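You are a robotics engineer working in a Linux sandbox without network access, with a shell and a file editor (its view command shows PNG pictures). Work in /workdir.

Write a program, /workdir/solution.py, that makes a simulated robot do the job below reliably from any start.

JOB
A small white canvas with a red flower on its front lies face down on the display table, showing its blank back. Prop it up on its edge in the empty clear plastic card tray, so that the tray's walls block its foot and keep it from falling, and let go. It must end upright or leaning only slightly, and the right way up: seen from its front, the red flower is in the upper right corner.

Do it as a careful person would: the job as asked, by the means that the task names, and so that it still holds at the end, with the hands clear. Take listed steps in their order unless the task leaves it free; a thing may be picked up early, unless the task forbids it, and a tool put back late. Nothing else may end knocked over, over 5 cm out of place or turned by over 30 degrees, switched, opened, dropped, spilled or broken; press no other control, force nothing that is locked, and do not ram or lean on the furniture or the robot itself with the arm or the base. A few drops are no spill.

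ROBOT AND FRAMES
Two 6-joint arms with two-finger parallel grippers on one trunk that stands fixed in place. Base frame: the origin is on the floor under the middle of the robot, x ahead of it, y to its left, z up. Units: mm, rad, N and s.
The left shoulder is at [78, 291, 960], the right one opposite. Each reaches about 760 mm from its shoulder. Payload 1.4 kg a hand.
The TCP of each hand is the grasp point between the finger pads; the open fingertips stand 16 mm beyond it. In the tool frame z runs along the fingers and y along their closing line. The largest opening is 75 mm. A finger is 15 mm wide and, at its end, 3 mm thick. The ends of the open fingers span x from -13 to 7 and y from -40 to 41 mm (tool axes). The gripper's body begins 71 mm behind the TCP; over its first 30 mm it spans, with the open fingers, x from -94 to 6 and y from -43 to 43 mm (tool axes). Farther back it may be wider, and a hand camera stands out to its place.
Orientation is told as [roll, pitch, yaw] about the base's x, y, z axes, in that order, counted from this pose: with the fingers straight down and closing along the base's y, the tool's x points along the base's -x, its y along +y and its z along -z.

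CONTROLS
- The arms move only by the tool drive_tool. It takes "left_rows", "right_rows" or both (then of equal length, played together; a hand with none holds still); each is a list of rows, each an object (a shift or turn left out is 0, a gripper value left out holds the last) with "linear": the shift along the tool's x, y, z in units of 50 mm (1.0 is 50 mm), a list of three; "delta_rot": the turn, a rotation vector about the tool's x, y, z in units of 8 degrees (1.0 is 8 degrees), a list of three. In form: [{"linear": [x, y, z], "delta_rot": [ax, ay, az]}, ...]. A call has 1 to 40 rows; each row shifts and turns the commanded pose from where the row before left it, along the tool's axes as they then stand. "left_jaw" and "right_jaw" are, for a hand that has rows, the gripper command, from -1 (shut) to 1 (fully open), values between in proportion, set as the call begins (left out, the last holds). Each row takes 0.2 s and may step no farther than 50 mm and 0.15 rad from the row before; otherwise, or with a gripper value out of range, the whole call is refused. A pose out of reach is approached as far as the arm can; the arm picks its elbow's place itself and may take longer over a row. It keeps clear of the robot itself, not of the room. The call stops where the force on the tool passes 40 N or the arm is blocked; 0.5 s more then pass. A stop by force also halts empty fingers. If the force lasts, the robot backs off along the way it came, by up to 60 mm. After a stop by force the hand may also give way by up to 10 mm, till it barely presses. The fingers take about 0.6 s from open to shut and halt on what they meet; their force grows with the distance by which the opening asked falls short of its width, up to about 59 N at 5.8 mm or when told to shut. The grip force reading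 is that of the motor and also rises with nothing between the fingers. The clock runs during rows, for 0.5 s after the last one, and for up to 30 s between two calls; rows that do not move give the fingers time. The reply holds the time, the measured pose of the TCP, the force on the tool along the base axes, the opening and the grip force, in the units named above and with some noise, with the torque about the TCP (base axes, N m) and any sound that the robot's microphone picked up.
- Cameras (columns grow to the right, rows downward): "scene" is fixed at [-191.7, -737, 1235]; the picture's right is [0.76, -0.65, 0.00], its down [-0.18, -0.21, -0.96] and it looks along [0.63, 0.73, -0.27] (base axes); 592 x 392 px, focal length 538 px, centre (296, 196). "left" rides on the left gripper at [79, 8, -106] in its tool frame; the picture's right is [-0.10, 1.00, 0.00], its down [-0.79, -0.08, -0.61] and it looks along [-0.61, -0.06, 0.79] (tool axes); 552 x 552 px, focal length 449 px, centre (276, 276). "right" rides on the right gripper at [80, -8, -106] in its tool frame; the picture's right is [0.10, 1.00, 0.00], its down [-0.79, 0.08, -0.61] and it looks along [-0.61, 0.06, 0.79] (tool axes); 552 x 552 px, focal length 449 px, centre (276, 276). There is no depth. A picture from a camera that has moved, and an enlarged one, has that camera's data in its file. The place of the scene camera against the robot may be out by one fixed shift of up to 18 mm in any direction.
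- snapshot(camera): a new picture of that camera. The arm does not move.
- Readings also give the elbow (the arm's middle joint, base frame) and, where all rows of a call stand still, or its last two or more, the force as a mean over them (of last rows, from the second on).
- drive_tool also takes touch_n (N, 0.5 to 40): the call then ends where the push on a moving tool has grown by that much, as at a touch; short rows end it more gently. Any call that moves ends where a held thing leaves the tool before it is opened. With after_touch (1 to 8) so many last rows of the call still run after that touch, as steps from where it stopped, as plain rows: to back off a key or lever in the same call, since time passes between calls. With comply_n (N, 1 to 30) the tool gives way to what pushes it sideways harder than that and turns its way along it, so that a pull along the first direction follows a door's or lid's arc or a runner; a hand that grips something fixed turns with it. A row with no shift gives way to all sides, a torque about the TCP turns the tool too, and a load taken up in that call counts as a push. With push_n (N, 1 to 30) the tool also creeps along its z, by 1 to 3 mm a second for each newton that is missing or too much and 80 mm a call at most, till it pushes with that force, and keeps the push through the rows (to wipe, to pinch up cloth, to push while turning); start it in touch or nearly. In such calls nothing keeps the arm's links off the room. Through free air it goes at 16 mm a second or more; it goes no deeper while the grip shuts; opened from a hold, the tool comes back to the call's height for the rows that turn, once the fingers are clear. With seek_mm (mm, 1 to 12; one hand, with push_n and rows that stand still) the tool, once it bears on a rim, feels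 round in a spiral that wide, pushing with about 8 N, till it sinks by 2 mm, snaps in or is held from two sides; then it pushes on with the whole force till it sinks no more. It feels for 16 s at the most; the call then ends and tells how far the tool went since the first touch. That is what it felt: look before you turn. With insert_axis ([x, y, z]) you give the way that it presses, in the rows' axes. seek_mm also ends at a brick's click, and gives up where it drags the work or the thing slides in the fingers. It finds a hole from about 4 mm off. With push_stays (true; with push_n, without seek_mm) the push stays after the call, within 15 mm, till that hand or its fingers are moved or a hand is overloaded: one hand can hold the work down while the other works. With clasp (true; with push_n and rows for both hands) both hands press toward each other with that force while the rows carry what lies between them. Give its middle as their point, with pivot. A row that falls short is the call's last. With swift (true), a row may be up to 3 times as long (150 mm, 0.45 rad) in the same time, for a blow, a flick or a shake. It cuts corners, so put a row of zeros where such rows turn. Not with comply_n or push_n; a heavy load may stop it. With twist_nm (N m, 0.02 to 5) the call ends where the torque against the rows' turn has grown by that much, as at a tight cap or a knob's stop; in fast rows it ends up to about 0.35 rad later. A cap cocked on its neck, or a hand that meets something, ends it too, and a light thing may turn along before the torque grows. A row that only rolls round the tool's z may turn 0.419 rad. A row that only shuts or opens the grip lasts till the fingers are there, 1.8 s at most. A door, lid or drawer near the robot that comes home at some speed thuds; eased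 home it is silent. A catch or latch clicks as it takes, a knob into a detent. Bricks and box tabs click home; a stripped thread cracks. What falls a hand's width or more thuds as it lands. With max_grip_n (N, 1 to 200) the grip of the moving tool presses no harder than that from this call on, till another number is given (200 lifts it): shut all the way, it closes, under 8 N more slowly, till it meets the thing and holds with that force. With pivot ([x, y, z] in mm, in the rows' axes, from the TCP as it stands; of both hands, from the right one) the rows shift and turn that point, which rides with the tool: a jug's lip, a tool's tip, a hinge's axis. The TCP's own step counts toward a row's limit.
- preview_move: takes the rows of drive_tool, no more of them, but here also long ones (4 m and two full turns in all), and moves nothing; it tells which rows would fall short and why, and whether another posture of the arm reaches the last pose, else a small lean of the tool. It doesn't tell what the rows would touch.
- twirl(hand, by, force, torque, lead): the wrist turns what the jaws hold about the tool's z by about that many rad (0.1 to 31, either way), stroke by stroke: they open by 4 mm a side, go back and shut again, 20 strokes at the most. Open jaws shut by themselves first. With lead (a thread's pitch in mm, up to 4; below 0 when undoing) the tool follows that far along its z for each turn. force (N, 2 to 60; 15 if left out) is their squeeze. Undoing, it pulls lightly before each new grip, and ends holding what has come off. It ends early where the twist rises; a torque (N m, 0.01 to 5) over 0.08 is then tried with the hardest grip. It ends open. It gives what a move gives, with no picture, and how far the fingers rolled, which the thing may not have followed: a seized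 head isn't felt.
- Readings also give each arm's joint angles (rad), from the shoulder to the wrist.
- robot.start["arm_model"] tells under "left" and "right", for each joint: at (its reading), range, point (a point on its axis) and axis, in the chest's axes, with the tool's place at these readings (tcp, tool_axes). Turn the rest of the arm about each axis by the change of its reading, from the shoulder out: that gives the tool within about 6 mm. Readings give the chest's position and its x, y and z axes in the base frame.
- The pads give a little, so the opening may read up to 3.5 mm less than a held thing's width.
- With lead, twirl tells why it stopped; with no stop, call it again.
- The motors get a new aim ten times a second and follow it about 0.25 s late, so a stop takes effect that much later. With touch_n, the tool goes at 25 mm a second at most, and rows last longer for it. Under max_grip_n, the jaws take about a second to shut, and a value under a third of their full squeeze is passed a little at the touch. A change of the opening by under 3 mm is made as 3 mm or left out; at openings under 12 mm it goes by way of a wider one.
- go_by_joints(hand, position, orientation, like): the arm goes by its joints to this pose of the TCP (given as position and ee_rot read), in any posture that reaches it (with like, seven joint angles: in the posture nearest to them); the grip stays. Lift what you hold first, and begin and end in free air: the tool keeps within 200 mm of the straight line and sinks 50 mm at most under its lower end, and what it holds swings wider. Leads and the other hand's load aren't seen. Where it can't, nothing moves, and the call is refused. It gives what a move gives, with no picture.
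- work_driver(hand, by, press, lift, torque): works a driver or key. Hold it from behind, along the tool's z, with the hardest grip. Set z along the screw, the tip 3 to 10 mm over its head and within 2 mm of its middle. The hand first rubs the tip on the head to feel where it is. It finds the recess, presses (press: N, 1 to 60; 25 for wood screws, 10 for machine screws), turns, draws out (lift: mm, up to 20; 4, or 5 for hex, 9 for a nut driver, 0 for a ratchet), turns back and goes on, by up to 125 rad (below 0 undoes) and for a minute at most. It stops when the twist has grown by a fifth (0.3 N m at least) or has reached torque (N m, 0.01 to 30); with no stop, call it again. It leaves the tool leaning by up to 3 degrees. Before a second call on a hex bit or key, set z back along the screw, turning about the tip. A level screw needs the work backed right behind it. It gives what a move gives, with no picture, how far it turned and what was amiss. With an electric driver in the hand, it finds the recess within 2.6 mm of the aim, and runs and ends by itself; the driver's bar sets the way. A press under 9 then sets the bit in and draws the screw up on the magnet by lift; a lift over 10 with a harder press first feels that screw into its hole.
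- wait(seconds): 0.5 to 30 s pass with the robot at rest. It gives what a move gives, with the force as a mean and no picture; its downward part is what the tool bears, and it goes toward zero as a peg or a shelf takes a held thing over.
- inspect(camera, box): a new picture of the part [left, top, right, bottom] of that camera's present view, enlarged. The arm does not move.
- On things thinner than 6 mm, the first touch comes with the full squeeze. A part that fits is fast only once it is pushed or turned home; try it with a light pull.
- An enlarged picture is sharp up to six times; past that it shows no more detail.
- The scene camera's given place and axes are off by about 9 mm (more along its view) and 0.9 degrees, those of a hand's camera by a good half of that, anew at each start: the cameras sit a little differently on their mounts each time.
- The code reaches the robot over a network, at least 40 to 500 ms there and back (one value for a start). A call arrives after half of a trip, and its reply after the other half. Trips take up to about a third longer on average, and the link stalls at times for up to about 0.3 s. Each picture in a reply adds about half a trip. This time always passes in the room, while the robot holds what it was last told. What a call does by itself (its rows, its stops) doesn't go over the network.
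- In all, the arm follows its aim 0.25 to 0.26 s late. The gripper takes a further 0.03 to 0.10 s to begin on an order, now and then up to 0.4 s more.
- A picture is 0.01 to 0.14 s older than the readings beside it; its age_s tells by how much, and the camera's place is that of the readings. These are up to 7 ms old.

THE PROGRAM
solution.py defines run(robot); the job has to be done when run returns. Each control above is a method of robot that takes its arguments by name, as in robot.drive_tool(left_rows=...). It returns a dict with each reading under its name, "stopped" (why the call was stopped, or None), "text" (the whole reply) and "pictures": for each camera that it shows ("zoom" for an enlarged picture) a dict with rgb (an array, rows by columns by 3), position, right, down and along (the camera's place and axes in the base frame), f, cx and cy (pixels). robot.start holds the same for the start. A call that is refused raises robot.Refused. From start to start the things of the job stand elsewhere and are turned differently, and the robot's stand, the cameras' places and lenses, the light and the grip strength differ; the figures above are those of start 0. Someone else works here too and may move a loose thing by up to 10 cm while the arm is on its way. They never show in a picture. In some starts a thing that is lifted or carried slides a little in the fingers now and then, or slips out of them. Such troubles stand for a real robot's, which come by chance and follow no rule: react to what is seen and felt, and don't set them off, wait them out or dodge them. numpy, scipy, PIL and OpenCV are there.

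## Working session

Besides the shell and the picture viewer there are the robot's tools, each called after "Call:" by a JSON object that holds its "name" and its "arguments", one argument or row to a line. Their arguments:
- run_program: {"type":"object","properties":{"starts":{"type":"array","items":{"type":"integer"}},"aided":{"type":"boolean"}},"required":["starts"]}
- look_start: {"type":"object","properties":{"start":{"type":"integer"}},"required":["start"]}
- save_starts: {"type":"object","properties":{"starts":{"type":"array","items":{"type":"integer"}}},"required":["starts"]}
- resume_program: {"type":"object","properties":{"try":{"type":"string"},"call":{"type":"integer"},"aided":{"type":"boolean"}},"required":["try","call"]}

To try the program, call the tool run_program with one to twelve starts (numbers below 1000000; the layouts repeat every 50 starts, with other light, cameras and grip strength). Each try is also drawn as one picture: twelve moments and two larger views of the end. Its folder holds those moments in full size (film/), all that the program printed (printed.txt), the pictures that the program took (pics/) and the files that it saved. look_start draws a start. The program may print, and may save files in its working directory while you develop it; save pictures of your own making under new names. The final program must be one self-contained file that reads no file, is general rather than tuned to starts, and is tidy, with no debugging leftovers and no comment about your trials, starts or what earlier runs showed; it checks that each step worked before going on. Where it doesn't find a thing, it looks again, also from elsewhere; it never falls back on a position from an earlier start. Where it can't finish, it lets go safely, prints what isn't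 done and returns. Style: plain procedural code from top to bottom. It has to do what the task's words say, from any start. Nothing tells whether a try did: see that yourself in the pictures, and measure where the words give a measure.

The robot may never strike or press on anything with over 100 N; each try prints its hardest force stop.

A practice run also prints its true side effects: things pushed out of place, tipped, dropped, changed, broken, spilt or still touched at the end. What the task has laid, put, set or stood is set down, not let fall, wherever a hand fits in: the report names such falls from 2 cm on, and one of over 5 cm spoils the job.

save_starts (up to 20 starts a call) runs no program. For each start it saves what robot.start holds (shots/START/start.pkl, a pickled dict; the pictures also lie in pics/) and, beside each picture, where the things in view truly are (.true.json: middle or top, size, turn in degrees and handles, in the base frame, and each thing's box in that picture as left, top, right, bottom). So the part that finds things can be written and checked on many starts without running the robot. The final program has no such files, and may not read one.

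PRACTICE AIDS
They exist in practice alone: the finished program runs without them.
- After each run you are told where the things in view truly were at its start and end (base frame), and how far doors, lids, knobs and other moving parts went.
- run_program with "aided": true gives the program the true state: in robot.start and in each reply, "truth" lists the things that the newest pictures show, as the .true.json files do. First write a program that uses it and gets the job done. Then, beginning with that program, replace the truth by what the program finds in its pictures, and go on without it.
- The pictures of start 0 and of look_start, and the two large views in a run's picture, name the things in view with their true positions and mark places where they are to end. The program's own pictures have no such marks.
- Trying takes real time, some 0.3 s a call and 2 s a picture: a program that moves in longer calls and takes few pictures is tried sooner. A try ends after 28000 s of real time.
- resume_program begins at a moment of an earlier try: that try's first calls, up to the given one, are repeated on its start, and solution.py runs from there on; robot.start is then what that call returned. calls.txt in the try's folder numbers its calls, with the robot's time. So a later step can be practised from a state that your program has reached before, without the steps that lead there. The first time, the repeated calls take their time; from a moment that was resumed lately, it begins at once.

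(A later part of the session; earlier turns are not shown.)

```bash
cd /workdir/dev; cat parts/c_vision.py
```

```text
# Pictures

def camera_pose(picture):
    return pose(np.array([picture['right'], picture['down'], picture['along']]).T, picture['position'])


def view_of(arm, picture):
    return SimpleNamespace(rgb=np.asarray(picture['rgb']), pose=hand(arm) @ arm.camera, f=picture['f'],
                           centre=np.array([picture['cx'], picture['cy']]))


def fingertip_ray(view, tip):
    """The ray, in the camera's axes, to the point of a dark finger that stands up into the picture near a given place."""
    left, top = (project(view, tip) - 70).astype(int)
    window = cv2.GaussianBlur(view.rgb[top:top + 140, left:left + 140].mean(2), (0, 0), 1)
    dark = window < 0.75 * np.median(window[:50])
    labels = cv2.connectedComponents(dark.astype(np.uint8))[1]
    rows, columns = np.nonzero(labels == np.bincount(labels[-1], dark[-1]).argmax())
    point = left + columns[rows < rows.min() + 4].mean() + 0.5, top + rows.min()
    return unit(np.r_[point - view.centre, view.f])


def seat_camera(arm):
    """Correct the camera's place on the hand by where it shows the two open fingertips."""
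    view, tips = view_of(arm, arm.lens), np.array([[6, -39.4, 15], [6, 39.4, 15]])
    rays = [rot(arm.camera) @ fingertip_ray(view, tip) for tip in at(hand(arm), tips)]
    across = np.array([np.eye(3) - np.outer(ray, ray) for ray in rays])
    place = np.linalg.solve(across.sum(0), np.einsum('kij,kj->i', across, tips))
    if np.linalg.norm(place - at(arm.camera)) < 28 and np.abs(across[0] @ (place - tips[0])).max() < 2:
        arm.camera = pose(rot(arm.camera), place)


def look(arm):
    return view_of(arm, arm.robot.snapshot(camera=arm.name)['pictures'][arm.name])


def look_closely(arm, target, radius):
    """An enlarged picture of what lies within a radius of a point."""
    whole = view_of(arm, arm.lens)
    size = len(whole.rgb)
    half = min(whole.f * radius / np.linalg.norm(target - at(whole.pose)), size / 2)
    middle = np.clip(project(whole, target), half, size - half)
    box = np.round(np.r_[middle - half, middle + half]).astype(int).tolist()
    return view_of(arm, arm.robot.inspect(camera=arm.name, box=box)['pictures']['zoom'])


def viewpoint(arm, target, distance, heading, down, off_axis):
    """The tool pose from which its camera sees a target some degrees off its axis, clear of the fingers."""
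    ray = pointing(heading, down)[:, 2]
    R = pointing(heading, down + np.degrees(np.arccos(arm.camera[2, 2])) - off_axis)
    return pose(R, target - distance * ray - R @ at(arm.camera))


def project(view, points):
    local = (points - at(view.pose)) @ rot(view.pose)
    return view.centre + view.f * local[..., :2] / np.maximum(local[..., 2:], 1.0)


def sample(view, image, points):
    pixels = (project(view, points) - 0.5).reshape(len(points), -1, 2).astype(np.float32)
    values = cv2.remap(image, pixels, None, cv2.INTER_LINEAR, borderMode=cv2.BORDER_CONSTANT, borderValue=[np.nan] * 4)
    return values.reshape(points.shape[:-1] + image.shape[2:])


def channels(view, where, blur):
    """Log brightness, greenness and warmth, blurred by so many mm at the given point."""
    r, g, b = np.log(view.rgb.astype(np.float32) + 10).transpose(2, 0, 1)
    pixels = blur * view.f / np.linalg.norm(where - at(view.pose))
    return cv2.GaussianBlur(np.dstack([(r + g + b) / 3, g - 0.75 * r - 0.25 * b, r - b]), (0, 0), max(0.6, pixels))


def outline(view, corners):
    return cv2.convexHull(project(view, corners).astype(np.int32))


def hides(view, corners, point):
    return cv2.pointPolygonTest(outline(view, corners), project(view, point).tolist(), False) > 0


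def without(view, image, corners):
    """The image with a body blanked out, so that its edges are not taken for another thing's."""
    hidden = cv2.fillConvexPoly(np.zeros(image.shape[:2], np.uint8), outline(view, corners), 1)
    image = image.copy()
    image[hidden > 0] = np.nan
    return image


def edge_pieces(boxes, length):
    """The edges of boxes cut into pieces: middle, half of the piece, and the two faces' normals."""
    pieces = []
    for (low, high), k in itertools.product(np.array(boxes, float), range(3)):
        i, j = (k + 1) % 3, (k + 2) % 3
        count = round((high[k] - low[k]) / length)
        axes = np.eye(3)
        for side_i, side_j, n in itertools.product((-1, 1), (-1, 1), range(count)):
            where = np.zeros(3)
            where[[i, j, k]] = (side_i + 1) / 2, (side_j + 1) / 2, (n + 0.5) / count
            pieces.append([low + where * (high - low), axes[k] * (high[k] - low[k]) / count / 2,
                           side_i * axes[i], side_j * axes[j]])
    return np.array(pieces)


CANVAS = edge_pieces(CANVAS_BOXES, 16)
TRAY = np.array([piece for piece in edge_pieces(TRAY_BOXES, 20) if piece[0, 2] != 2])


def seen_pieces(view, model, T, inner):
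    """The model's outline in a view, with or without its inner edges, and the way across each piece."""
    middle, half, first, second = (model @ rot(T).T).transpose(1, 0, 2)
    middle = middle + at(T)
    ray = unit(middle - at(view.pose))
    facing = ((first * ray).sum(1) < 0).astype(int) + ((second * ray).sum(1) < 0)
    across = np.cross(half, ray)
    keep = (facing >= 1 if inner else facing == 1) & (np.linalg.norm(across, axis=1) > 2)
    across = unit(across) * np.sign((across * (first + second)).sum(1))[:, None]
    return middle[keep], half[keep], across[keep]


def search(view, model, feature, poses, reach, gap, count):
    """Slide poses over the table; give those whose outlines have most of the feature inside and least outside."""
    steps = np.arange(-reach, reach + 1, 5.0)
    shifts = np.stack(np.meshgrid(steps, steps, [0.0]), -1).reshape(-1, 3)
    scores = []
    for T in poses:
        middle, _, across = seen_pieces(view, model, T, False)
        points = shifts[:, None] + middle
        contrast = sample(view, feature, points - gap * across) - sample(view, feature, points + gap * across)
        scores.append(np.nan_to_num(np.clip(contrast, -1, 1)).mean(1))
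    scores, found = np.array(scores), []
    for _ in range(count):
        k, i = np.unravel_index(scores.argmax(), scores.shape)
        found.append(moved(poses[k], shifts[i]))
        alike = [apart(T, poses[k])[1] < 20 for T in poses]
        scores[np.ix_(alike, np.linalg.norm(shifts - shifts[i], axis=1) < 15)] = -1
    return found


def edge_strength(view, image, model, T, reach):
    """How much of an edge the picture shows at each offset across each piece of the model."""
    middle, half, across = seen_pieces(view, model, T, model is CANVAS)
    count = round(reach / PROFILE_STEP) + 1
    offsets = np.arange(-count, count + 1) * PROFILE_STEP
    points = (middle[:, None, None] + offsets[:, None, None] * across[:, None, None]
              + np.linspace(-0.9, 0.9, 24)[:, None] * half[:, None, None])
    profile = sample(view, image, points).mean(2)
    slope = np.nan_to_num(profile[:, :-2] - profile[:, 2:])
    if model is CANVAS:
        strength = np.linalg.norm(slope, axis=2) / 0.06
    else:
        energy = np.minimum((slope[..., 0] / 0.01) ** 2, 40) + np.clip(slope[..., 1] / 0.003, 0, 3) ** 2
        strength = np.sqrt(gaussian_filter1d(energy, 1 / PROFILE_STEP, axis=1, mode='nearest')) / 4
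    return middle, across, offsets[1:-1], strength


def stepped(T, step):
    return pose(turn(np.radians(step[3:])) @ rot(T), at(T) + step[:3])


def leeway_axes(guess, leeway):
    """A leeway, told in mm and then degrees (along the guess, across it, up), as six steps in the base's axes."""
    return np.kron(np.eye(2), about(Z, heading_of(rot(guess)[:, 0]))) * leeway


def refine(view, image, model, guess, leeway, start=None):
    """Fit the model's edges to the picture's within a leeway of a guess; from a start, if one is known more closely."""
    axes = leeway_axes(guess, leeway)
    T, prior = guess if start is None else start, inverse(axes @ axes.T)
    for spread in (4, 4, 2.5, 1.5, 1, 0.7, 0.7)[0 if start is None else 2:]:
        middle, across, offsets, strength = edge_strength(view, image, model, T, 3 * spread + 3)
        before, after = np.roll(strength, 1, 1), np.roll(strength, -1, 1)
        peaks = (strength >= before) * (strength > after) * np.minimum(strength, 1) ** 2
        peaks[:, [0, -1]] = 0
        curve = np.minimum(before - 2 * strength + after, -1e-6)
        places = offsets + PROFILE_STEP * np.clip(0.5 * (before - after) / curve, -0.5, 0.5)
        J = np.hstack([across, np.radians(np.cross(middle - at(T), across))])
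        drift = np.r_[at(T) - at(guess), np.degrees(turn_of(rot(T) @ rot(guess).T))]
        step = np.zeros(6)
        for _ in range(6):
            near = peaks * np.exp(-0.5 * ((places - (J @ step)[:, None]) / spread) ** 2)
            total = near.sum(1)
            weight = total / (total + 0.15) / spread ** 2
            aim = (near * places).sum(1) / (total + 1e-9)
            step = np.linalg.solve((J.T * weight) @ J + prior, J.T @ (weight * aim) - prior @ drift)
        T = stepped(T, step)
    _, _, offsets, strength = edge_strength(view, image, model, T, 8)
    on_edge = np.abs(offsets) < 0.8
    energy = strength ** 2 + 0.003
    contrast = energy[:, on_edge].mean(1) / np.quantile(energy, 0.6, axis=1)
    clearness = np.log(0.3 + 0.7 * contrast).clip(max=2)[strength[:, on_edge].any(1)]
    return T, clearness.sum() / max(len(clearness), 0.6 * len(strength)) - 0.01 * drift @ prior @ drift


def best_fit(view, model, guesses, leeway, hidden=None):
    """The best fit from several guesses and its score: near 0 for none, 2 for clear edges all round."""
    image = channels(view, at(guesses[0]), 0.3)
    if hidden is not None:
        image = without(view, image, hidden)
    return max((refine(view, image, model, guess, leeway) for guess in guesses), key=lambda fit: fit[1])


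def fit_canvas(view, guess, leeway, hidden=None):
    """The best fit of the canvas near one guess, picked from many poses within the leeway, and its score."""
    image = channels(view, at(guess), 0.3)
    if hidden is not None:
        image = without(view, image, hidden)
    middle, across, offsets, strength = edge_strength(view, image, CANVAS, guess, 3 * max(leeway))
    reward = gaussian_filter1d(np.minimum(strength, 1), 1 / PROFILE_STEP, axis=1)
    reward -= gaussian_filter1d(reward, 6 / PROFILE_STEP, axis=1)
    draws = np.random.default_rng(0).normal(size=(60000, 6)) * np.linspace(0.2, 1.2, 60000)[:, None]
    steps = draws @ leeway_axes(guess, leeway).T
    shifts = steps @ np.hstack([across, np.radians(np.cross(middle - at(guess), across))]).T
    index = np.clip((shifts - offsets[0]) / PROFILE_STEP + 0.5, 0, len(offsets) - 1).astype(int)
    totals = reward[np.arange(len(reward)), index].sum(1)
    fits = []
    for _ in range(20):
        best = totals.argmax()
        fits.append(refine(view, image, CANVAS, guess, leeway, stepped(guess, steps[best])))
        totals[np.abs(shifts - shifts[best]).max(1) < 4] = -np.inf
    return max(fits, key=lambda fit: fit[1])


def find_canvas(view, around, reach, lying):
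    """The best fit of a canvas that lies, or stands, within reach of a point, and its score."""
    image = channels(view, around, 2.8)
    pale = (image[..., 0] + 0.5 * image[..., 2]) / 0.25
    poses = [at_rest(pose(about(Z, angle) @ about(X, -90 * lying), around)) for angle in range(-88, 90, 8)]
    guesses = search(view, CANVAS, pale, poses, reach, 7, 6)
    if lying:
        guesses += [guess @ pose(about(Y, 90)) for guess in guesses]
    return best_fit(view, CANVAS, guesses, [50, 50, 25, 4, 4, 30])


def tray_guesses(view, around, reach, hidden):
    fine, wide = channels(view, around, 1.6), channels(view, around, 4)
    busy = cv2.blur(np.abs(fine - wide) @ np.float32([1 / 0.12, 1 / 0.03, 1 / 0.04]), (5, 5))
    tint = np.where(busy < 1, fine[..., 1] / 0.015, np.float32(np.nan))
    poses = [pose(about(Z, angle), [*around[:2], TABLE]) for angle in range(0, 360, 8)]
    return search(view, TRAY, without(view, tint, hidden), poses, reach, 4, 8)


def find_table_edge(view, canvas, guess, reach, swing):
    """The table's front edge, a mild step in smooth cloth, as a pose with x pointing onto the table."""
    depths, along = np.arange(-reach - 10, reach + 10, 0.5), np.arange(-240, 240, 3.0)
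    image = without(view, channels(view, at(canvas), 0.6), at(canvas, CANVAS_HULL))
    beside = guess @ pose(position=at(inverse(guess) @ canvas) * Y)
    best, most = None, 0.12
    for angle in np.arange(-swing, swing + 0.1, 0.5):
        line = beside @ pose(about(Z, angle))
        rows = sample(view, image, at(line, depths[:, None, None] * X + along[:, None] * Y))
        jump = np.nan_to_num(rows[:-6] - rows[6:]).reshape(len(depths) - 6, -1, 16, 3)
        size = np.linalg.norm(np.clip(jump / [0.06, 0.03, 0.03], -2, 2).mean(2), axis=2)
        size = np.minimum(size, 1) + 0.2 * size
        mild = np.abs(jump[..., 0]).mean(2) < 0.5
        scores = gaussian_filter1d(((size - gaussian_filter1d(size, 24, axis=0)) * mild).mean(1), 2)
        if scores.max() > most:
            best, most = line @ pose(position=depths[scores.argmax() + 3] * X), scores.max()
    return best


def by_flower(view, canvas):
    """The canvas's pose as the red flower shows it; None if the face toward the camera has no flower."""
    if rot(canvas)[:, 1] @ (at(view.pose) - at(canvas)) < 0:
        canvas = canvas @ pose(about(Z, 180))
    x, z = np.meshgrid(np.arange(-50, 51, 2.0), np.arange(-56, 57, 2.0))
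    points = np.dstack([x, np.full(x.shape, HALF[1]), z])
    colours = sample(view, channels(view, at(canvas), 1.0), at(canvas, points))
    colours -= np.nanmedian(colours, axis=(0, 1))
    red = (colours[..., 1] < -0.3) & (colours[..., 2] > 0.4)
    if red.mean() < 0.04:
        return None
    angle = np.degrees(np.arctan2(x[red].mean(), z[red].mean())) - FLOWER_ANGLE
    return canvas @ pose(about(Y, 90 * round(angle / 90)))


def alike(canvas, model):
    """Of the four poses in which the canvas has the same outline, the one nearest to a given one."""
    poses = [canvas] + [canvas @ pose(about(axis, 180)) for axis in (X, Y, Z)]
    return min(poses, key=lambda T: apart(T, model)[1])
```

```bash
cd /workdir/dev; sed -n 1,420p parts/d_job.py
```

```text
# Finding things

def match(arm, view, seen, known):
    """Correct the arm's pose, and its view's, so that a thing seen comes to lie where it is known to be."""
    correct(arm, known @ inverse(seen) @ hand(arm))
    view.pose = hand(arm) @ arm.camera


def level(arm, view, canvas):
    """Take a resting canvas as the measure of what is level and where the table is."""
    rest = at_rest(canvas)
    drift = at(rest @ inverse(canvas) @ hand(arm)) - at(hand(arm))
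    rest = moved(rest, -drift * [1, 1, 0])
    match(arm, view, canvas, rest)
    return rest


def find_again(view, canvas, reach):
    """A resting canvas, looked for around where it was."""
    fits = find_canvas(view, at(canvas), reach, lies(canvas)), fit_canvas(view, canvas, [18, 18, 10, 3, 3, 5])
    seen, score = max(fits, key=lambda fit: fit[1])
    if score < 1.3:
        raise Setback('the canvas was not where it had been seen')
    return alike(seen, canvas)


def find_tray(arm, view, around, reach, canvas, known, within):
    """The tray's pose, if it shows clearly, or at least shows near where it is known to be."""
    leeway, hidden = [30, 30, 3, 1, 1, 30], at(canvas, CANVAS_HULL)
    guesses = tray_guesses(view, around, reach, hidden) + ([] if known is None else [known])
    rough, _ = best_fit(view, TRAY, guesses, leeway, hidden)
    tray, score = best_fit(look_closely(arm, at(rough) + 35 * Z, 125), TRAY, [rough] + guesses, leeway, hidden)
    if score < 0.9 or hides(view, hidden, at(tray) + 45 * Z):
        if known is None:
            return None
        guesses = [guess for guess in [tray] + guesses if close(guess, known, within, 12)]
        tray, score = best_fit(look_closely(arm, at(known) + 35 * Z, 125), TRAY, guesses, leeway, hidden)
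        if score < 0.5 or not close(tray, known, within, 12):
            return None
    return pose(about(Z, heading_of(rot(tray)[:, 0])), at(tray))


def park(arm):
    arm.tilt, arm.offset = np.eye(3), np.zeros(3)
    go(arm, pose(pointing(0, 70), [380, 350 if arm.name == 'left' else -350, 1000]), pace=40)


def look_over(arm, scene, target):
    """Whether the arm's camera shows the canvas, the table's edge and the tray; if so, they go into the scene."""
    view = look(arm)
    canvas, score = find_canvas(view, target, 220, True)
    if score < 1.6:
        canvas, score = find_canvas(view, target, 220, False)
        if score < 1.4:
            return False
    canvas = level(arm, view, canvas)
    if scene.edge is None:
        edge = find_table_edge(view, canvas, pose(position=[at(canvas)[0] - 90, 0, TABLE]), 110, 15)
    else:
        edge = find_table_edge(view, canvas, scene.edge, 50, 8)
    tray = find_tray(arm, view, target - 30 * Y, 190, canvas, scene.tray, 45)
    if edge is None or tray is None:
        return False
    shown = by_flower(view, canvas)
    away = -Z if lies(canvas) else at(canvas) - at(view.pose)
    front = rot(canvas)[:, 1] * np.sign(rot(canvas)[:, 1] @ away)
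    top = rot(canvas)[:, 2] * np.sign(rot(canvas)[:, 2] @ (scene.top if lies(canvas) else Z))
    scene.canvas = pose(np.array([np.cross(front, top), front, top]).T, at(canvas)) if shown is None else at_rest(shown)
    scene.edge, scene.tray = edge, tray
    return True


def survey(left, right, scene):
    """Look over the table from one place after another."""
    park(left)
    for arm, heading, x, y in ((right, 30, 630, -35), (right, 20, 700, -70), (left, -30, 680, -30),
                               (right, 5, 640, -180), (left, -10, 640, 100)):
        target = np.array([x, y, TABLE])
        options = [viewpoint(arm, target, distance, heading, down, 15) for distance in (450, 490) for down in (50, 45, 40)]
        go(arm, easiest(arm, options, lambda goal: [goal], 3), pace=40)
        found = look_over(arm, scene, target)
        park(arm)
        if found:
            return
    raise Setback('the canvas and the tray were not found')


def inset(thing, edge):
    """How far a pose lies in from the table's edge."""
    return at(inverse(edge) @ thing)[0]


def near_side(scene):
    """The sign of the canvas's own x on the side that is toward the robot."""
    along = rot(scene.canvas)[:, 0] @ rot(scene.edge)[:, 0]
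    if (abs(along) if lies(scene.canvas) else scene.canvas[2, 2]) < 0.7:
        raise Setback('the canvas is turned so that it cannot be set upright')
    return -np.sign(along)


# Drawing the canvas over the table's edge

def look_from_near(arm, scene):
    for _ in range(3):
        target = at(scene.canvas)
        options = [viewpoint(arm, target, distance, heading, down, 12)
                   for heading in (-10, -20, -30) for down in (30, 22) for distance in (270, 320)]
        go(arm, easiest(arm, options, lambda goal: [goal]))
        view = look(arm)
        scene.canvas = level(arm, view, find_again(view, scene.canvas, 120))
        if np.linalg.norm(at(scene.canvas) - target) < 35:
            break
    edge = find_table_edge(view, scene.canvas, scene.edge, 45, 7)
    if edge is None:
        raise Setback("the table's edge was not seen")
    scene.edge = edge


def hooked_pose(arm, scene, beyond):
    """The pose of the shut fingers hooked over the canvas's far edge; None if that is out of reach."""
    canvas, inward, leftward = scene.canvas, rot(scene.edge)[:, 0], rot(scene.edge)[:, 1]

    def hooked(option):
        aside, dip, swing = option
        local, way = aside * leftward @ rot(canvas), inward @ rot(canvas)
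        across = np.min((HALF - local * np.sign(way)) / (np.abs(way) + 1e-9))
        far = at(canvas) + aside * leftward + (across + beyond) * inward + HALF[1] * Z
        R = pointing(heading_of(inward) + swing, dip)
        depth = min(13, 20 * np.tan(np.radians(dip)))
        return pose(R, far + depth / np.sin(np.radians(dip)) * R[:, 2] - R @ (FINGERTIP + 7 * X))

    def poses(option):
        return [moved(hooked(option), 5 * inward + rise * Z) for rise in (0, 35)]

    try:
        return hooked(easiest(arm, itertools.product((12, 24), (35, 30, 25), (0, -10, -20)), poses, 3))
    except Setback:
        return None


def pull(arm, hooked, distance, inward):
    """Draw the canvas toward the robot by its far edge. Tell whether the fingers got down behind it."""
    behind = moved(hooked, 5 * inward)
    open_to(arm, 0, max_grip_n=10)
    go(arm, moved(behind, 60 * Z - 50 * inward))
    settle(arm, moved(behind, 35 * Z))
    go(arm, behind, pace=10, free=False)
    got_down = at(hand(arm))[2] < at(behind)[2] + 7
    drawn = moved(hooked, -distance * inward)
    go(arm, drawn, pace=6, free=False)
    go(arm, moved(drawn, 6 * inward + 12 * Z), moved(drawn, 60 * Z), pace=12)
    open_to(arm, 75)
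    return got_down


def drag(arm, scene):
    """Stroke the canvas toward the robot with a fingertip pressed on it. On its side, the hand reaches farther."""
    inward = rot(scene.edge)[:, 0]

    def touching(place, dip, swing):
        R = pointing(heading_of(inward) + swing, dip) @ about(Z, -95)
        return pose(R, at(scene.canvas) + rot(scene.edge) @ [*place, HALF[1] - 5] - R @ FINGERTIP)

    options = itertools.product(((30, 10), (15, 15), (0, 20), (-15, 25), (-25, 35)), (50, 45, 40), (-15, -22))
    place, dip, swing = easiest(arm, options, lambda option: [moved(touching(*option), 20 * Z)], 3)
    start, end = touching(place, dip, swing), touching((-48, place[1]), dip, swing)
    open_to(arm, 0, max_grip_n=10)
    go(arm, moved(start, 60 * Z - 40 * inward), moved(start, 20 * Z))
    go(arm, start, pace=8, free=False)
    go(arm, start, pace=8, free=False, push=-5 * Z - 1.5 * inward)
    go(arm, end, pace=5, free=False, push=-5 * Z - 4 * inward)
    go(arm, moved(end, 25 * Z), moved(end, 60 * Z - 30 * inward), pace=12, free=False)
    open_to(arm, 75)


def draw_over_edge(arm, scene):
    """Draw the canvas in strokes till it juts out. Each stroke that falls short corrects the next."""
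    look_from_near(arm, scene)
    slack, beyond = 5.0, 0.0
    for stroke in range(24):
        before, inward = inset(scene.canvas, scene.edge), rot(scene.edge)[:, 0]
        wanted = min(before - OVER_EDGE, 40)
        if wanted < (5 if stroke < 5 else 9):
            return
        hooked = hooked_pose(arm, scene, beyond)
        if hooked is None:
            drag(arm, scene)
            look_from_near(arm, scene)
            continue
        got_down = pull(arm, hooked, wanted + slack + beyond, inward)
        scene.canvas = moved(scene.canvas, -wanted * inward)
        look_from_near(arm, scene)
        short = wanted - before + inset(scene.canvas, scene.edge)
        if short < wanted + 3 and got_down:
            slack = np.clip(slack + min(0.7 * short, 9), 0, 22)
        elif 4 < short < wanted + 3:
            beyond = min(beyond + 8, 24)
    raise Setback("the canvas did not come over the table's edge")


# Watching from the side

def start_watching(arm, scene):
    """Post the camera to the left, where it sees the work between the open fingers, and take the scene as it shows it."""
    target = (at(standing_spot(scene)) + at(scene.tray)) / 2 + 50 * Z
    headings = sorted((-68, -62, -56, -50), key=lambda heading: abs(about(Z, heading)[:, 0] @ rot(scene.tray)[:, 0]))
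    options = [viewpoint(arm, target, distance, heading, down, 9)
               for heading in headings for down in (24, 20) for distance in (530, 490)]
    go(arm, moved(hand(arm), max(0, 930 - at(hand(arm))[2]) * Z), easiest(arm, options, lambda goal: [goal]))
    view = look(arm)
    canvas = find_again(view, scene.canvas, 120)
    zoom = look_closely(arm, at(canvas), 110)
    canvas = level(arm, zoom, best_fit(zoom, CANVAS, [canvas], [20, 20, 20, 4, 4, 4])[0])
    if not close(canvas, scene.canvas, 45, 10):
        raise Setback('the canvas was not where it had been seen')
    view.pose = zoom.pose
    scene.canvas, scene.edge = canvas, canvas @ inverse(scene.canvas) @ scene.edge
    tray = find_tray(arm, view, at(scene.tray), 130, canvas, scene.tray, 45)
    if tray is not None:
        scene.tray = tray


def see_resting(watcher, canvas, leeway):
    """The canvas where it is believed to rest, and the picture of it."""
    view = look_closely(watcher, at(canvas), 120)
    seen, score = fit_canvas(view, canvas, leeway)
    if score < 1.3:
        raise Setback('the canvas was not where it had been seen')
    return seen, view


def held(arm):
    return hand(arm) @ arm.grip


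def carry(arm, *goals, **manner):
    go(arm, *[goal @ inverse(arm.grip) for goal in goals], **manner)
    if arm.width < 15:
        raise Setback('the canvas slipped out of the fingers')


def slid(arm, angle, drop):
    """Where the held canvas would be after swinging down about the pads and sinking between them."""
    swings = [hand(arm) @ pose(about(Y, way * angle)) @ arm.grip for way in (-1, 1)]
    return moved(min(swings, key=lambda canvas: at(canvas)[2]), -drop * Z)


def see_held(arm, watcher, surely=True):
    """See the held canvas. It can slide only along the pads; the rest of the difference corrects the arm's pose."""
    view = look_closely(watcher, at(held(arm)), 130)
    hidden, leeway = at(hand(arm), HAND_HULL), [5, 4, 9, 2, 5, 2.5]
    fits = [fit_canvas(view, held(arm), leeway, hidden)]
    if fits[0][1] < 1.6 or not surely:
        fits.append(fit_canvas(view, held(arm), [12, 10, 14, 4, 9, 5], hidden))
    if max(score for _, score in fits) < 1.5:
        fits += [fit_canvas(view, slid(arm, angle, drop), leeway, hidden) for angle in (0, 12, 24, 36) for drop in (15, 35)]
    canvas, score = max(fits, key=lambda fit: fit[1])
    if score < 1.3:
        raise Setback('the canvas was not seen in the hand')
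    seen = inverse(hand(arm)) @ canvas
    arm.grip = pose(turn(Y * turn_of(rot(seen) @ rot(arm.grip).T)) @ rot(arm.grip), at(seen) * [1, 0, 1])
    correct(arm, canvas @ inverse(arm.grip))
    return view


def check_hold(arm, watcher):
    see_held(arm, watcher)
    sunk = at(inverse(arm.grip))[2] - at(inverse(arm.first_grip))[2]
    if sunk > 16 or apart(arm.grip, arm.first_grip)[1] > 13:
        raise Slide('the canvas slid in the fingers')


def hold_at(arm, watcher, goal, within):
    for _ in range(4):
        settle(arm, goal @ inverse(arm.grip), pace=15, within=max(2.5, within / 2))
        see_held(arm, watcher)
        if close(held(arm), goal, within, 2.5):
            break


# Standing the canvas up

def corner_grip(side, dip, depth, drop):
    """The canvas's pose in a hand that holds it by its faces, near an upper corner."""
    return inverse(pose(pointing(90 + 90 * side, dip), [side * (HALF[0] - depth), 0, HALF[2] - drop]))


def backed(tool, distance):
    return tool @ pose(position=-distance * Z)


def shut_on_canvas(arm, grip):
    open_to(arm, 0, max_grip_n=35)
    drive(arm, [{}] * 2)
    if not 18 < arm.width < 29:
        raise Setback('the fingers did not get the canvas')
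    arm.grip = arm.first_grip = grip


def standing_spot(scene):
    """Where the canvas is to stand on the table: where it is, but well in from the edge."""
    if not lies(scene.canvas):
        return scene.canvas
    heading = heading_of(rot(scene.canvas)[:, 0])
    shift = (50 - inset(scene.canvas, scene.edge)) * rot(scene.edge)[:, 0] + 6 * rot(scene.canvas)[:, 2]
    return at_rest(pose(about(Z, heading), at(scene.canvas) + shift))


def take_bearings(arm, watcher, scene, outlook):
    """Look at the canvas with both cameras, so that the arm's pose comes to agree with the watcher's."""
    go(arm, moved(outlook, 70 * Z), outlook, pace=30)
    view = look(arm)
    seen = find_again(view, scene.canvas, 60)
    watched, _ = see_resting(watcher, scene.canvas, [8, 8, 4, 4, 3, 5])
    if not close(seen, scene.canvas, 50, 12) or not close(watched, scene.canvas, 8, 4):
        raise Setback('the canvas was not where it had been seen')
    match(arm, view, seen, scene.canvas)


def pick_up(arm, watcher, scene):
    """Take the lying canvas by its faces where it juts out."""
    canvas, edge, inward = scene.canvas, scene.edge, rot(scene.edge)[:, 0]

    def grasp(dip):
        tool = canvas @ inverse(corner_grip(scene.side, dip, 15, 35))
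        return moved(tool, (-4 - inset(tool @ pose(position=16 * Z), edge)) * inward)

    def poses(dip):
        standing = scene.spot @ inverse(canvas) @ grasp(dip)
        return [grasp(dip), backed(grasp(dip), 50), standing, moved(standing, 30 * Z)]

    tool = grasp(easiest(arm, sorted(range(-30, 36, 5), key=lambda dip: abs(dip - 12)), poses))
    take_bearings(arm, watcher, scene, moved(tool @ pose(position=[50, 0, -80]), 75 * Z))
    go(arm, moved(backed(tool, 60), 30 * Z), backed(tool, 55), pace=20)
    open_to(arm, 60)
    settle(arm, backed(tool, 20), pace=12, within=3.5)
    open_to(arm, 37)
    go(arm, tool, pace=8, free=False)
    shut_on_canvas(arm, inverse(tool) @ canvas)


def set_down(arm, watcher, goal):
    """Lower the held canvas till it rests at a pose."""
    for press in (4, 9):
        carry(arm, moved(goal, -press * Z), pace=8, free=False)
        see_held(arm, watcher)
        gap = height(held(arm)) - height(goal)
        if gap < 2.5:
            return
    if gap > 8:
        raise Setback('the canvas did not come down')


def carry_to_spot(arm, scene):
    canvas = held(arm)
    clearance = 20 if close(moved(canvas, -height(canvas) * Z), scene.spot, 50, 180) else OVER_WALL
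    carry(arm, *[at_height(between(canvas, scene.spot, share), clearance) for share in np.linspace(0, 1, 5)], pace=15)


def stand_on_spot(arm, watcher, scene):
    hold_at(arm, watcher, at_height(scene.spot, 12), 6)
    set_down(arm, watcher, scene.spot)
    scene.canvas = at_rest(held(arm))


def stand_up(arm, watcher, scene):
    """Roll the lying canvas onto its lower edge. If the flower then shows it upside down, lay it back."""
    lying, spot = held(arm), scene.spot
    path = [at_height(pose(rot(between(lying, spot, share)), at(between(lying, spot, share ** 0.5))), clearance)
            for share, clearance in ((0.01, 14), (0.12, 24), (0.3, 32), (0.5, 32), (0.75, 32), (1, 32))]
    carry(arm, *path, pace=15)
    arm.tilt = np.eye(3)
    shown = by_flower(see_held(arm, watcher, surely=False), held(arm))
    if shown is not None and shown[2, 2] < 0.7:
        scene.top = -rot(lying)[:, 2]
        carry(arm, *path[::-1], pace=15)
        carry(arm, lying, pace=8, free=False)
        release(arm)
        raise Setback('the canvas came up the wrong way round')
    stand_on_spot(arm, watcher, scene)


def reach_round(arm, watcher, scene, grip):
    """Bring the open fingers round a canvas that stands free."""
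    tool = scene.canvas @ inverse(grip)
    outlooks = [viewpoint(arm, at(scene.canvas), distance, heading, down, 12)
                for heading in (30, 20) for down in (20, 12) for distance in (280, 320)]
    take_bearings(arm, watcher, scene, easiest(arm, outlooks, lambda goal: [goal]))
    go(arm, moved(backed(tool, 110), 30 * Z))
    settle(arm, backed(tool, 70), pace=15)
    go(arm, tool, pace=10, free=False)


def shift_grip(arm, scene, grip):
    """With the fingers loosely round the standing canvas, slide the hand to another grip."""
    holding, tool = hand(arm), scene.canvas @ inverse(grip)
    arm.grip = None
    open_to(arm, 52)
    settle(arm, *[between(holding, tool, share) for share in (0.25, 0.5, 0.75, 1)], pace=12, within=4)


# Setting the canvas into the tray

def seat(tray, end, lean, yaw):
    """The canvas in the tray, one way round or the other, leaning toward the tall wall and turned by some degrees."""
    R = rot(tray) @ about(Z, 180 * end + yaw) @ about(X, lean if end else -lean)
    foot = min(abs(yaw) / 2 - 5, -43.5 * np.sin(np.radians(lean)))
    return at_height(pose(R, at(tray) + HALF[2] * R[:, 2] + foot * rot(tray)[:, 1]), TRAY_FLOOR)


def tipped(goal, side, angle, shift, clearance):
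    """A seated pose raised, tipped about its near lower corner and shifted away from the near wall."""
    corner = pose(position=HALF * [side, 0, -1])
    risen = pose(position=0.7 * (clearance - height(goal)) * Z - side * shift * X)
    return at_height(goal @ risen @ corner @ pose(about(Y, side * angle)) @ inverse(corner), clearance)


def crossing(scene, goal, clearance=OVER_WALL):
```

```bash
cd /workdir/dev; sed -n 421,1000p parts/d_job.py
```

```text
    """Where the canvas comes over the tray's tall wall: near the table's edge, away from what stands behind."""
    back = scene.side * rot(goal)[:, 0]
    shift = np.clip(inset(goal, scene.edge) - 55, 0, 100) * max(0, -back @ rot(scene.edge)[:, 0])
    return tipped(goal, scene.side, TIP_ANGLE, -shift, clearance)


def placing_grips(scene):
    """Grips for the way into the tray, the best first: steeper where the hand has to pass over the tray's neighbours."""
    if abs(rot(scene.tray)[:, 0] @ rot(scene.edge)[:, 0]) < 0.65:
        return [corner_grip(scene.side, dip, depth, 20) for dip in (50, 45, 40, 35) for depth in (48, 35)]
    return [corner_grip(scene.side, dip, depth, 32) for depth in (48, 35) for dip in (25, 20, 30, 15, 35)]


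def plan_placing(arm, scene, grips, starts=()):
    """Choose a seat in the tray, and one of the grips, with which the arm gets the canvas there."""
    options = itertools.product((0, 1), (0, -4, 4, -8, 8, 11, 14), (0, -3, 3, -6, 6, -9, 9), range(len(grips)))
    options = sorted(options, key=lambda option: option[1] ** 2 / 6 + abs(option[2]) + 1.5 * option[3])

    def poses(option):
        goal = seat(scene.tray, *option[:3])
        stages = [goal, tipped(goal, scene.side, TIP_ANGLE, 9, 72), crossing(scene, goal), *starts]
        return [stage @ inverse(grips[option[3]]) for stage in stages]

    option = easiest(arm, options, poses, 4)
    return seat(scene.tray, *option[:3]), grips[option[3]]


def in_tray(canvas, tray):
    """Whether both lower corners of the canvas are down between the tray's walls."""
    corners = at(inverse(tray) @ canvas, HALF * [[-1, 0, -1], [1, 0, -1]])
    return bool((np.abs(corners) < [75, 27, 52]).all())


def bring_over_tray(arm, watcher, scene):
    """Carry the canvas over the tray's tall wall, look at the tray once more, and give the seat in it."""
    for _ in range(3):
        lifted = at_height(held(arm), OVER_WALL)
        goal, _ = plan_placing(arm, scene, [arm.grip])
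        carry(arm, *[between(lifted, crossing(scene, goal), share) for share in np.linspace(0, 1, 5)], pace=20)
        check_hold(arm, watcher)
        tray = find_tray(watcher, look(watcher), at(scene.tray), 130, held(arm), scene.tray, 20)
        if tray is None:
            break
        before, scene.tray = scene.tray, tray
        if close(tray, before, 20, 6):
            return plan_placing(arm, scene, [arm.grip])[0]
    raise Setback('the tray was not where it had been seen')


def set_into_tray(arm, watcher, scene):
    """Dip the near corner in, draw it against the near wall so that the far corner clears, and lower the canvas."""
    for angle, clearance in (0, 25), (0, 55), (TIP_ANGLE, OVER_WALL):
        carry(arm, tipped(scene.canvas, scene.side, angle, 0, clearance), pace=15)
        check_hold(arm, watcher)
    for _ in range(4):
        goal = bring_over_tray(arm, watcher, scene)
        hold_at(arm, watcher, crossing(scene, goal), 8)
        carry(arm, crossing(scene, goal, 76), pace=12)
        hold_at(arm, watcher, tipped(goal, scene.side, TIP_ANGLE, 9, 72), 4)
        stages = (TIP_ANGLE, 9, 47), (TIP_ANGLE, -8, 47), (0, -10, 44), (0, -8, 34)
        carry(arm, *[tipped(goal, scene.side, *stage) for stage in stages], pace=6, free=False)
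        see_held(arm, watcher)
        if in_tray(held(arm), scene.tray):
            goal = tipped(goal, scene.side, 0, -2, TRAY_FLOOR)
            carry(arm, at_height(goal, 14), pace=8, free=False)
            see_held(arm, watcher)
            set_down(arm, watcher, goal)
            scene.canvas = at_height(held(arm), TRAY_FLOOR)
            release(arm)
            return
    raise Setback('the canvas did not go into the tray')


def place(arm, watcher, scene, grip):
    """Set the standing canvas into the tray. If it slides in the fingers, stand it back and take a fresh grip."""
    for _ in range(5):
        shut_on_canvas(arm, inverse(hand(arm)) @ scene.canvas)
        try:
            return set_into_tray(arm, watcher, scene)
        except Slide as slide:
            print(f'Setback: {slide}.')
        carry_to_spot(arm, scene)
        stand_on_spot(arm, watcher, scene)
        shift_grip(arm, scene, grip)
    raise Setback('the canvas kept sliding in the fingers')


def release(arm):
    """Open the fingers a little and draw them off along their pads."""
    holding = hand(arm)
    up = Z - holding[2, 1] * rot(holding)[:, 1]
    clear = moved(backed(holding, 60), 40 * up)
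    arm.grip = None
    open_to(arm, 42)
    go(arm, moved(backed(holding, 12), 12 * up), clear, pace=10, free=False)
    go(arm, moved(clear, 35 * Z - 70 * X))


def is_done(scene):
    return scene.canvas[2, 2] > 0.94 and in_tray(scene.canvas, scene.tray) and height(scene.canvas) < 12


def check_result(watcher, scene):
    scene.canvas, view = see_resting(watcher, scene.canvas, [8, 10, 4, 8, 3, 5])
    shown = by_flower(view, scene.canvas)
    scene.canvas = scene.canvas if shown is None else shown
    tray = find_tray(watcher, look(watcher), at(scene.tray), 130, scene.canvas, scene.tray, 20)
    scene.tray = scene.tray if tray is None else tray
    if not is_done(scene):
        raise Setback('the canvas was not seen upright in the tray')


# The job

def do_job(left, right, scene):
    survey(left, right, scene)
    if is_done(scene):
        return
    scene.side = near_side(scene)
    if lies(scene.canvas):
        draw_over_edge(left, scene)
    start_watching(left, scene)
    scene.spot = standing_spot(scene)
    starts = scene.spot, tipped(scene.spot, scene.side, TIP_ANGLE, 0, OVER_WALL)
    _, grip = plan_placing(right, scene, placing_grips(scene), starts)
    if lies(scene.canvas):
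        pick_up(right, left, scene)
        stand_up(right, left, scene)
        shift_grip(right, scene, grip)
    else:
        reach_round(right, left, scene, grip)
    place(right, left, scene, grip)
    park(right)
    check_result(left, scene)


def let_go(arm, scene):
    """Stand a held canvas back on the table, free the hand and take it away."""
    try:
        if arm.grip is not None and arm.width > 18:
            carry_to_spot(arm, scene)
            carry(arm, moved(scene.spot, -8 * Z), pace=8, free=False)
        if arm.grip is not None or at(hand(arm))[2] < 930:
            release(arm)
    except Setback as setback:
        print(f'Setback while letting go: {setback}.')
    arm.grip = None
    open_to(arm, 75)
    park(arm)


def run(robot):
    left, right = make_arm(robot, 'left'), make_arm(robot, 'right')
    scene = SimpleNamespace(top=Y, edge=None, tray=None)
    for _ in range(5):
        try:
            do_job(left, right, scene)
            print('Done: the canvas stands upright in the tray.')
            return
        except Setback as setback:
            print(f'Setback: {setback}.')
        let_go(right, scene)
        let_go(left, scene)
    print('Not done: the canvas does not stand upright in the tray.')
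```

```bash
cd /workdir/dev; cat tr.sh; cat wrap.py; cat show.py; cat summ.py; ./tr.sh 038_125 | wc -l
```

```text
#!/bin/bash
# tr.sh RUN_START [from call] [to call] : compact trace
awk -v a=${2:-0} -v b=${3:-9999} '$1>=a && $1<=b' /workdir/runs/${1%_*}_start${1#*_}/trace.txt | sed -e 's/  */ /g; s/\[ /[/g; s/\.0 t/ t/g; s/ spare / s/; s/deg//; s/ moved [0-9.\/]*//; s/tcp in canvas //; s/, /,/g' | cut -c1-170


# ---------------------------------------------------------------- development logging
import pickle as _pk, traceback as _tb, time as _time
np.set_printoptions(precision=1, suppress=True, linewidth=220)
_LOG = []; _TR = {}; _F = open('trace.txt', 'w'); _N = [0, 0.0]; _DEPTH = [0]
def _say(*a):
    print(f'{_N[0]:3d} {_N[1]:5.1f}', ' ' * _DEPTH[0], *a, file=_F, flush=True)
def _p(T):
    if T is None: return 'None'
    R = T[:3, :3]; k = np.abs(R[2]).argmax()
    return f'[{T[0,3]:.1f} {T[1,3]:.1f} {T[2,3]:.1f} hx{heading_of(R[:,0]):.1f} up{"xyz"[k]}{"+-"[int(R[2,k]<0)]} t{np.degrees(np.arccos(min(1,abs(R[2,k])))):.1f}]'
def _truth():
    o = ''
    for k, t in _TR.items():
        o += f" {k}={[int(v) for v in t.get('centre') or t.get('top')]} y{t.get('yaw')} t{t.get('tilt')}"
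    return o
class _Proxy:
    def __init__(s, r): s.r = r; s.start = r.start; s.Refused = r.Refused; s._t(r.start)
    def _t(s, r):
        T = r.get('truth') or []
        if isinstance(T, dict): T = T['things']
        for t in T:
            if t['name'] == 'red flower canvas': _TR['C'] = t
            if t['name'] in ('right card tray', 'right acrylic card tray'): _TR['T'] = t
    def __getattr__(s, n):
        def f(**k):
            r = getattr(s.r, n)(**k); _N[0] += 1; _N[1] = r.get('time', _N[1]); s._t(r)
            if n in ('snapshot', 'inspect'): _LOG.append(('pic', _N[0], k, r['pictures'], dict(_TR)))
            if n == 'drive_tool':
                h = 'left' if 'left_rows' in k else 'right'
                extra = [l for l in r['text'].split('\n') if ':' not in l or l.split(':')[0] not in r]
                _LOG.append(('drive', _N[0], h, {a: b for a, b in r.items() if a not in ('pictures', 'truth')}))
                if r['stopped'] or any('sound' in a or 'hear' in a for a in r): _say('!!', r['stopped'], {a: r[a] for a in r if 'sound' in a or 'hear' in a})
                if extra: _say('??', extra)
            return r
        return f
def _wrap(name, show):
    g = globals(); f = g.get(name)
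    if f is None: return
    def w(*a, **k):
        if show is None: _say('>', name); _DEPTH[0] += 1
        try: r = f(*a, **k)
        except Setback as e:
            if name == 'do_job': _say('SETBACK', e, [x.name for x in _tb.extract_tb(e.__traceback__) if x.name != 'w'], _truth())
            raise
        finally:
            if show is None: _DEPTH[0] -= 1
        if show: show(r, *a, **k)
        return r
    g[name] = w
def _go(r, arm, *goals, **k):
    H = hand(arm); _LOG.append(('go', _N[0], arm.name, solve(arm, goals[-1])[0], arm.q.copy(), arm.aim.copy(), arm.sag.copy(), arm.grip is not None, k.get('free', True))); _say('go', arm.name[0], at(goals[-1]), 'err', at(H) - at(goals[-1]), f'{apart(H, goals[-1])[1]:.1f}deg spare {solve(arm, goals[-1])[1]:.0f} w{arm.width}', _truth().split(' T=')[0])
def _fit(r, view, model, guesses, leeway, hidden=None):
    _LOG.append(('fit', _N[0], 'C' if model is CANVAS else 'T', SimpleNamespace(**vars(view)), r, guesses, dict(_TR), [], hidden, leeway))
    _say('FIT', 'C' if model is CANVAS else 'T', _p(r[0]), f'score {r[1]:.2f} moved {apart(r[0], guesses[0])[0]:.1f}/{apart(r[0], guesses[0])[1]:.1f} |', _truth())
_wrap('fit_canvas', lambda r, view, guess, leeway, hidden=None: _fit(r, view, CANVAS, [guess], leeway, hidden))
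_wrap('go', _go); _wrap('best_fit', _fit)
_wrap('open_to', lambda r, arm, w, **k: _say('jaw', arm.name[0], w, '->', arm.width, _truth().split(' T=')[0]))
_wrap('level', lambda r, arm, *a: _say('level', _p(r), 'tilt', np.degrees(turn_of(arm.tilt)), 'offset', arm.offset))
_wrap('find_table_edge', lambda r, v, c, *a: (_say('EDGE', _p(r), r is not None and f'inset {inset(c, r):.1f}'), _LOG.append(('edge', _N[0], SimpleNamespace(**vars(v)), (r, 0), c, dict(_TR)))))
_wrap('see_held', lambda r, arm, w, **k: _say('held h', f'{height(held(arm)):.1f}', 'tcp in canvas', at(inverse(arm.grip)), f'dip {np.degrees(np.arcsin(-inverse(arm.grip)[2,2])):.1f}', 'corr', np.degrees(turn_of(arm.tilt)), arm.offset))
_wrap('by_flower', lambda r, *a: _say('flower', _p(r)))
_wrap('easiest', lambda r, *a: isinstance(r, np.ndarray) or _say('chose', r))
for _n in 'do_job survey look_from_near pull drag draw_over_edge start_watching pick_up stand_up set_down plan_placing shift_grip reach_round take_bearings check_result set_into_tray stand_on_spot carry_to_spot find_tray bring_over_tray release let_go take_standing verify'.split(): _wrap(_n, None)
_run = run
def run(robot):
    t0 = _time.process_time()
    try: _run(_Proxy(robot))
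    except Exception as e:
        _say('EXC', repr(e), [f.name for f in _tb.extract_tb(e.__traceback__) if f.name != 'w'], '' if isinstance(e, Setback) else _tb.format_exc()); print('FAILED', repr(e))
    _say('end cpu', _time.process_time() - t0, _truth())
    _pk.dump(_LOG, open('log.pkl', 'wb'))
import sys,pickle,glob
from main import *
def overlay(e,L,plain=False):
    kind=e[0]
    view=e[3] if kind=='fit' else e[2]
    im=np.ascontiguousarray(view.rgb).copy()
    if im.mean()<120: im=np.clip(im*(120/im.mean()),0,255).astype(np.uint8)
    def line(a,b,col):
        a,b=project(view,np.array([a,b])); cv2.line(im,tuple(((a-.5)*16).astype(int)),tuple(((b-.5)*16).astype(int)),col,1,cv2.LINE_AA,4)
    if not plain:
      if kind=='fit':
        m=CANVAS if e[2]=='C' else TRAY
        mid,half,_=seen_pieces(view,m,e[4][0],m is CANVAS)
        for a,b in zip(mid-.4*half,mid+.4*half): line(a,b,(255,0,0))
        if len(e)>7:
          for H,w in e[7]:
            if np.linalg.norm(at(H)-at(view.pose))<200: continue
            for s in (-1,1):
                P=at(H,[[7,s*w/2,-40],[7,s*w/2,16],[-8,s*w/2,16],[-55,s*w/2,-30]])
                for a,b in zip(P,P[1:]): line(a,b,(0,255,255) if s>0 else (255,255,0))
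        if len(e)>8 and e[8] is not None: cv2.polylines(im,[cv2.convexHull(project(view,e[8]).astype(np.int32))],True,(0,255,255),1)
      else:
        for y in range(-260,260,20): line(at(e[3][0],[0,y,0]),at(e[3][0],[0,y+8,0]),(255,0,0))
    im=np.ascontiguousarray(im[::-1,::-1])
    cv2.putText(im,f"{e[1]} {e[2] if kind=='fit' else 'E'} {e[4][1] if kind=='fit' else e[3][1]:.2f}",(5,20),0,.6,(255,255,0),2)
    return im
if __name__=='__main__':
    ims=[]
    for a in sys.argv[1:]:
        if a.startswith('-'): continue
        if '_' in a: L=pickle.load(open(f'/workdir/runs/{a.split("_")[0]}_start{a.split("_")[1]}/log.pkl','rb')); continue
        kind='edge' if a[0]=='e' else 'fit'; n=int(a.strip('eCTp'))
        es=[e for e in L if e[0]==kind and e[1]==n and (a[0] not in 'CT' or e[2]==a[0])]
        ims.append(overlay(es[-1],L,a.endswith('p')))
    k=3 if len(ims)!=4 else 2; k=min(k,len(ims))
    while len(ims)%k: ims.append(ims[0]*0)
    M=np.vstack([np.hstack(ims[i:i+k]) for i in range(0,len(ims),k)])
    if '-s' in sys.argv: M=cv2.resize(M,None,fx=.7,fy=.7,interpolation=cv2.INTER_AREA)
    cv2.imwrite('/tmp/a.png',M[...,::-1])
import sys,pickle,glob,re
from main import *
for d in sorted(glob.glob(f'/workdir/runs/{sys.argv[1]}_start*'),key=lambda s:int(s.split('start')[1])):
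    t=open(d+'/trace.txt').read().split('\n'); L=pickle.load(open(d+'/log.pkl','rb'))
    hs=[]; prev=None; slides=[]
    for i,l in enumerate(t):
        m=re.search(r'held h \S+ tcp in canvas \[\s*(\S+)\s+(\S+)\s+(\S+?)\s*\] dip (\S+)',l)
        if 'jaw r 0 ' in l: prev=None
        if m:
            g=np.array([float(m[1]),float(m[3]),float(m[4])]); hs.append(float(re.search(r'score (\S+)',t[i-1])[1]))
            if prev is not None and np.abs(g-prev).max()>5.5: slides.append((int(l.split()[0]),(g-prev).round().tolist()))
            prev=g
    T=[round(float(e[4][1]),2) for e in L if e[0]=='fit' and e[2]=='T'][1::2]
    print(d.split('start')[1],'pulls',sum('> pull' in l for l in t),'drags',sum('> drag' in l for l in t),'over',sum('> bring_over' in l for l in t),'heldmin',min(hs or [0]),'tray',T,'slides',slides)
    for l in t:
        if 'SETBACK' in l or 'EXC' in l or '!!' in l or '??' in l: print('    ',re.sub(' +',' ',l)[:260])
250
```

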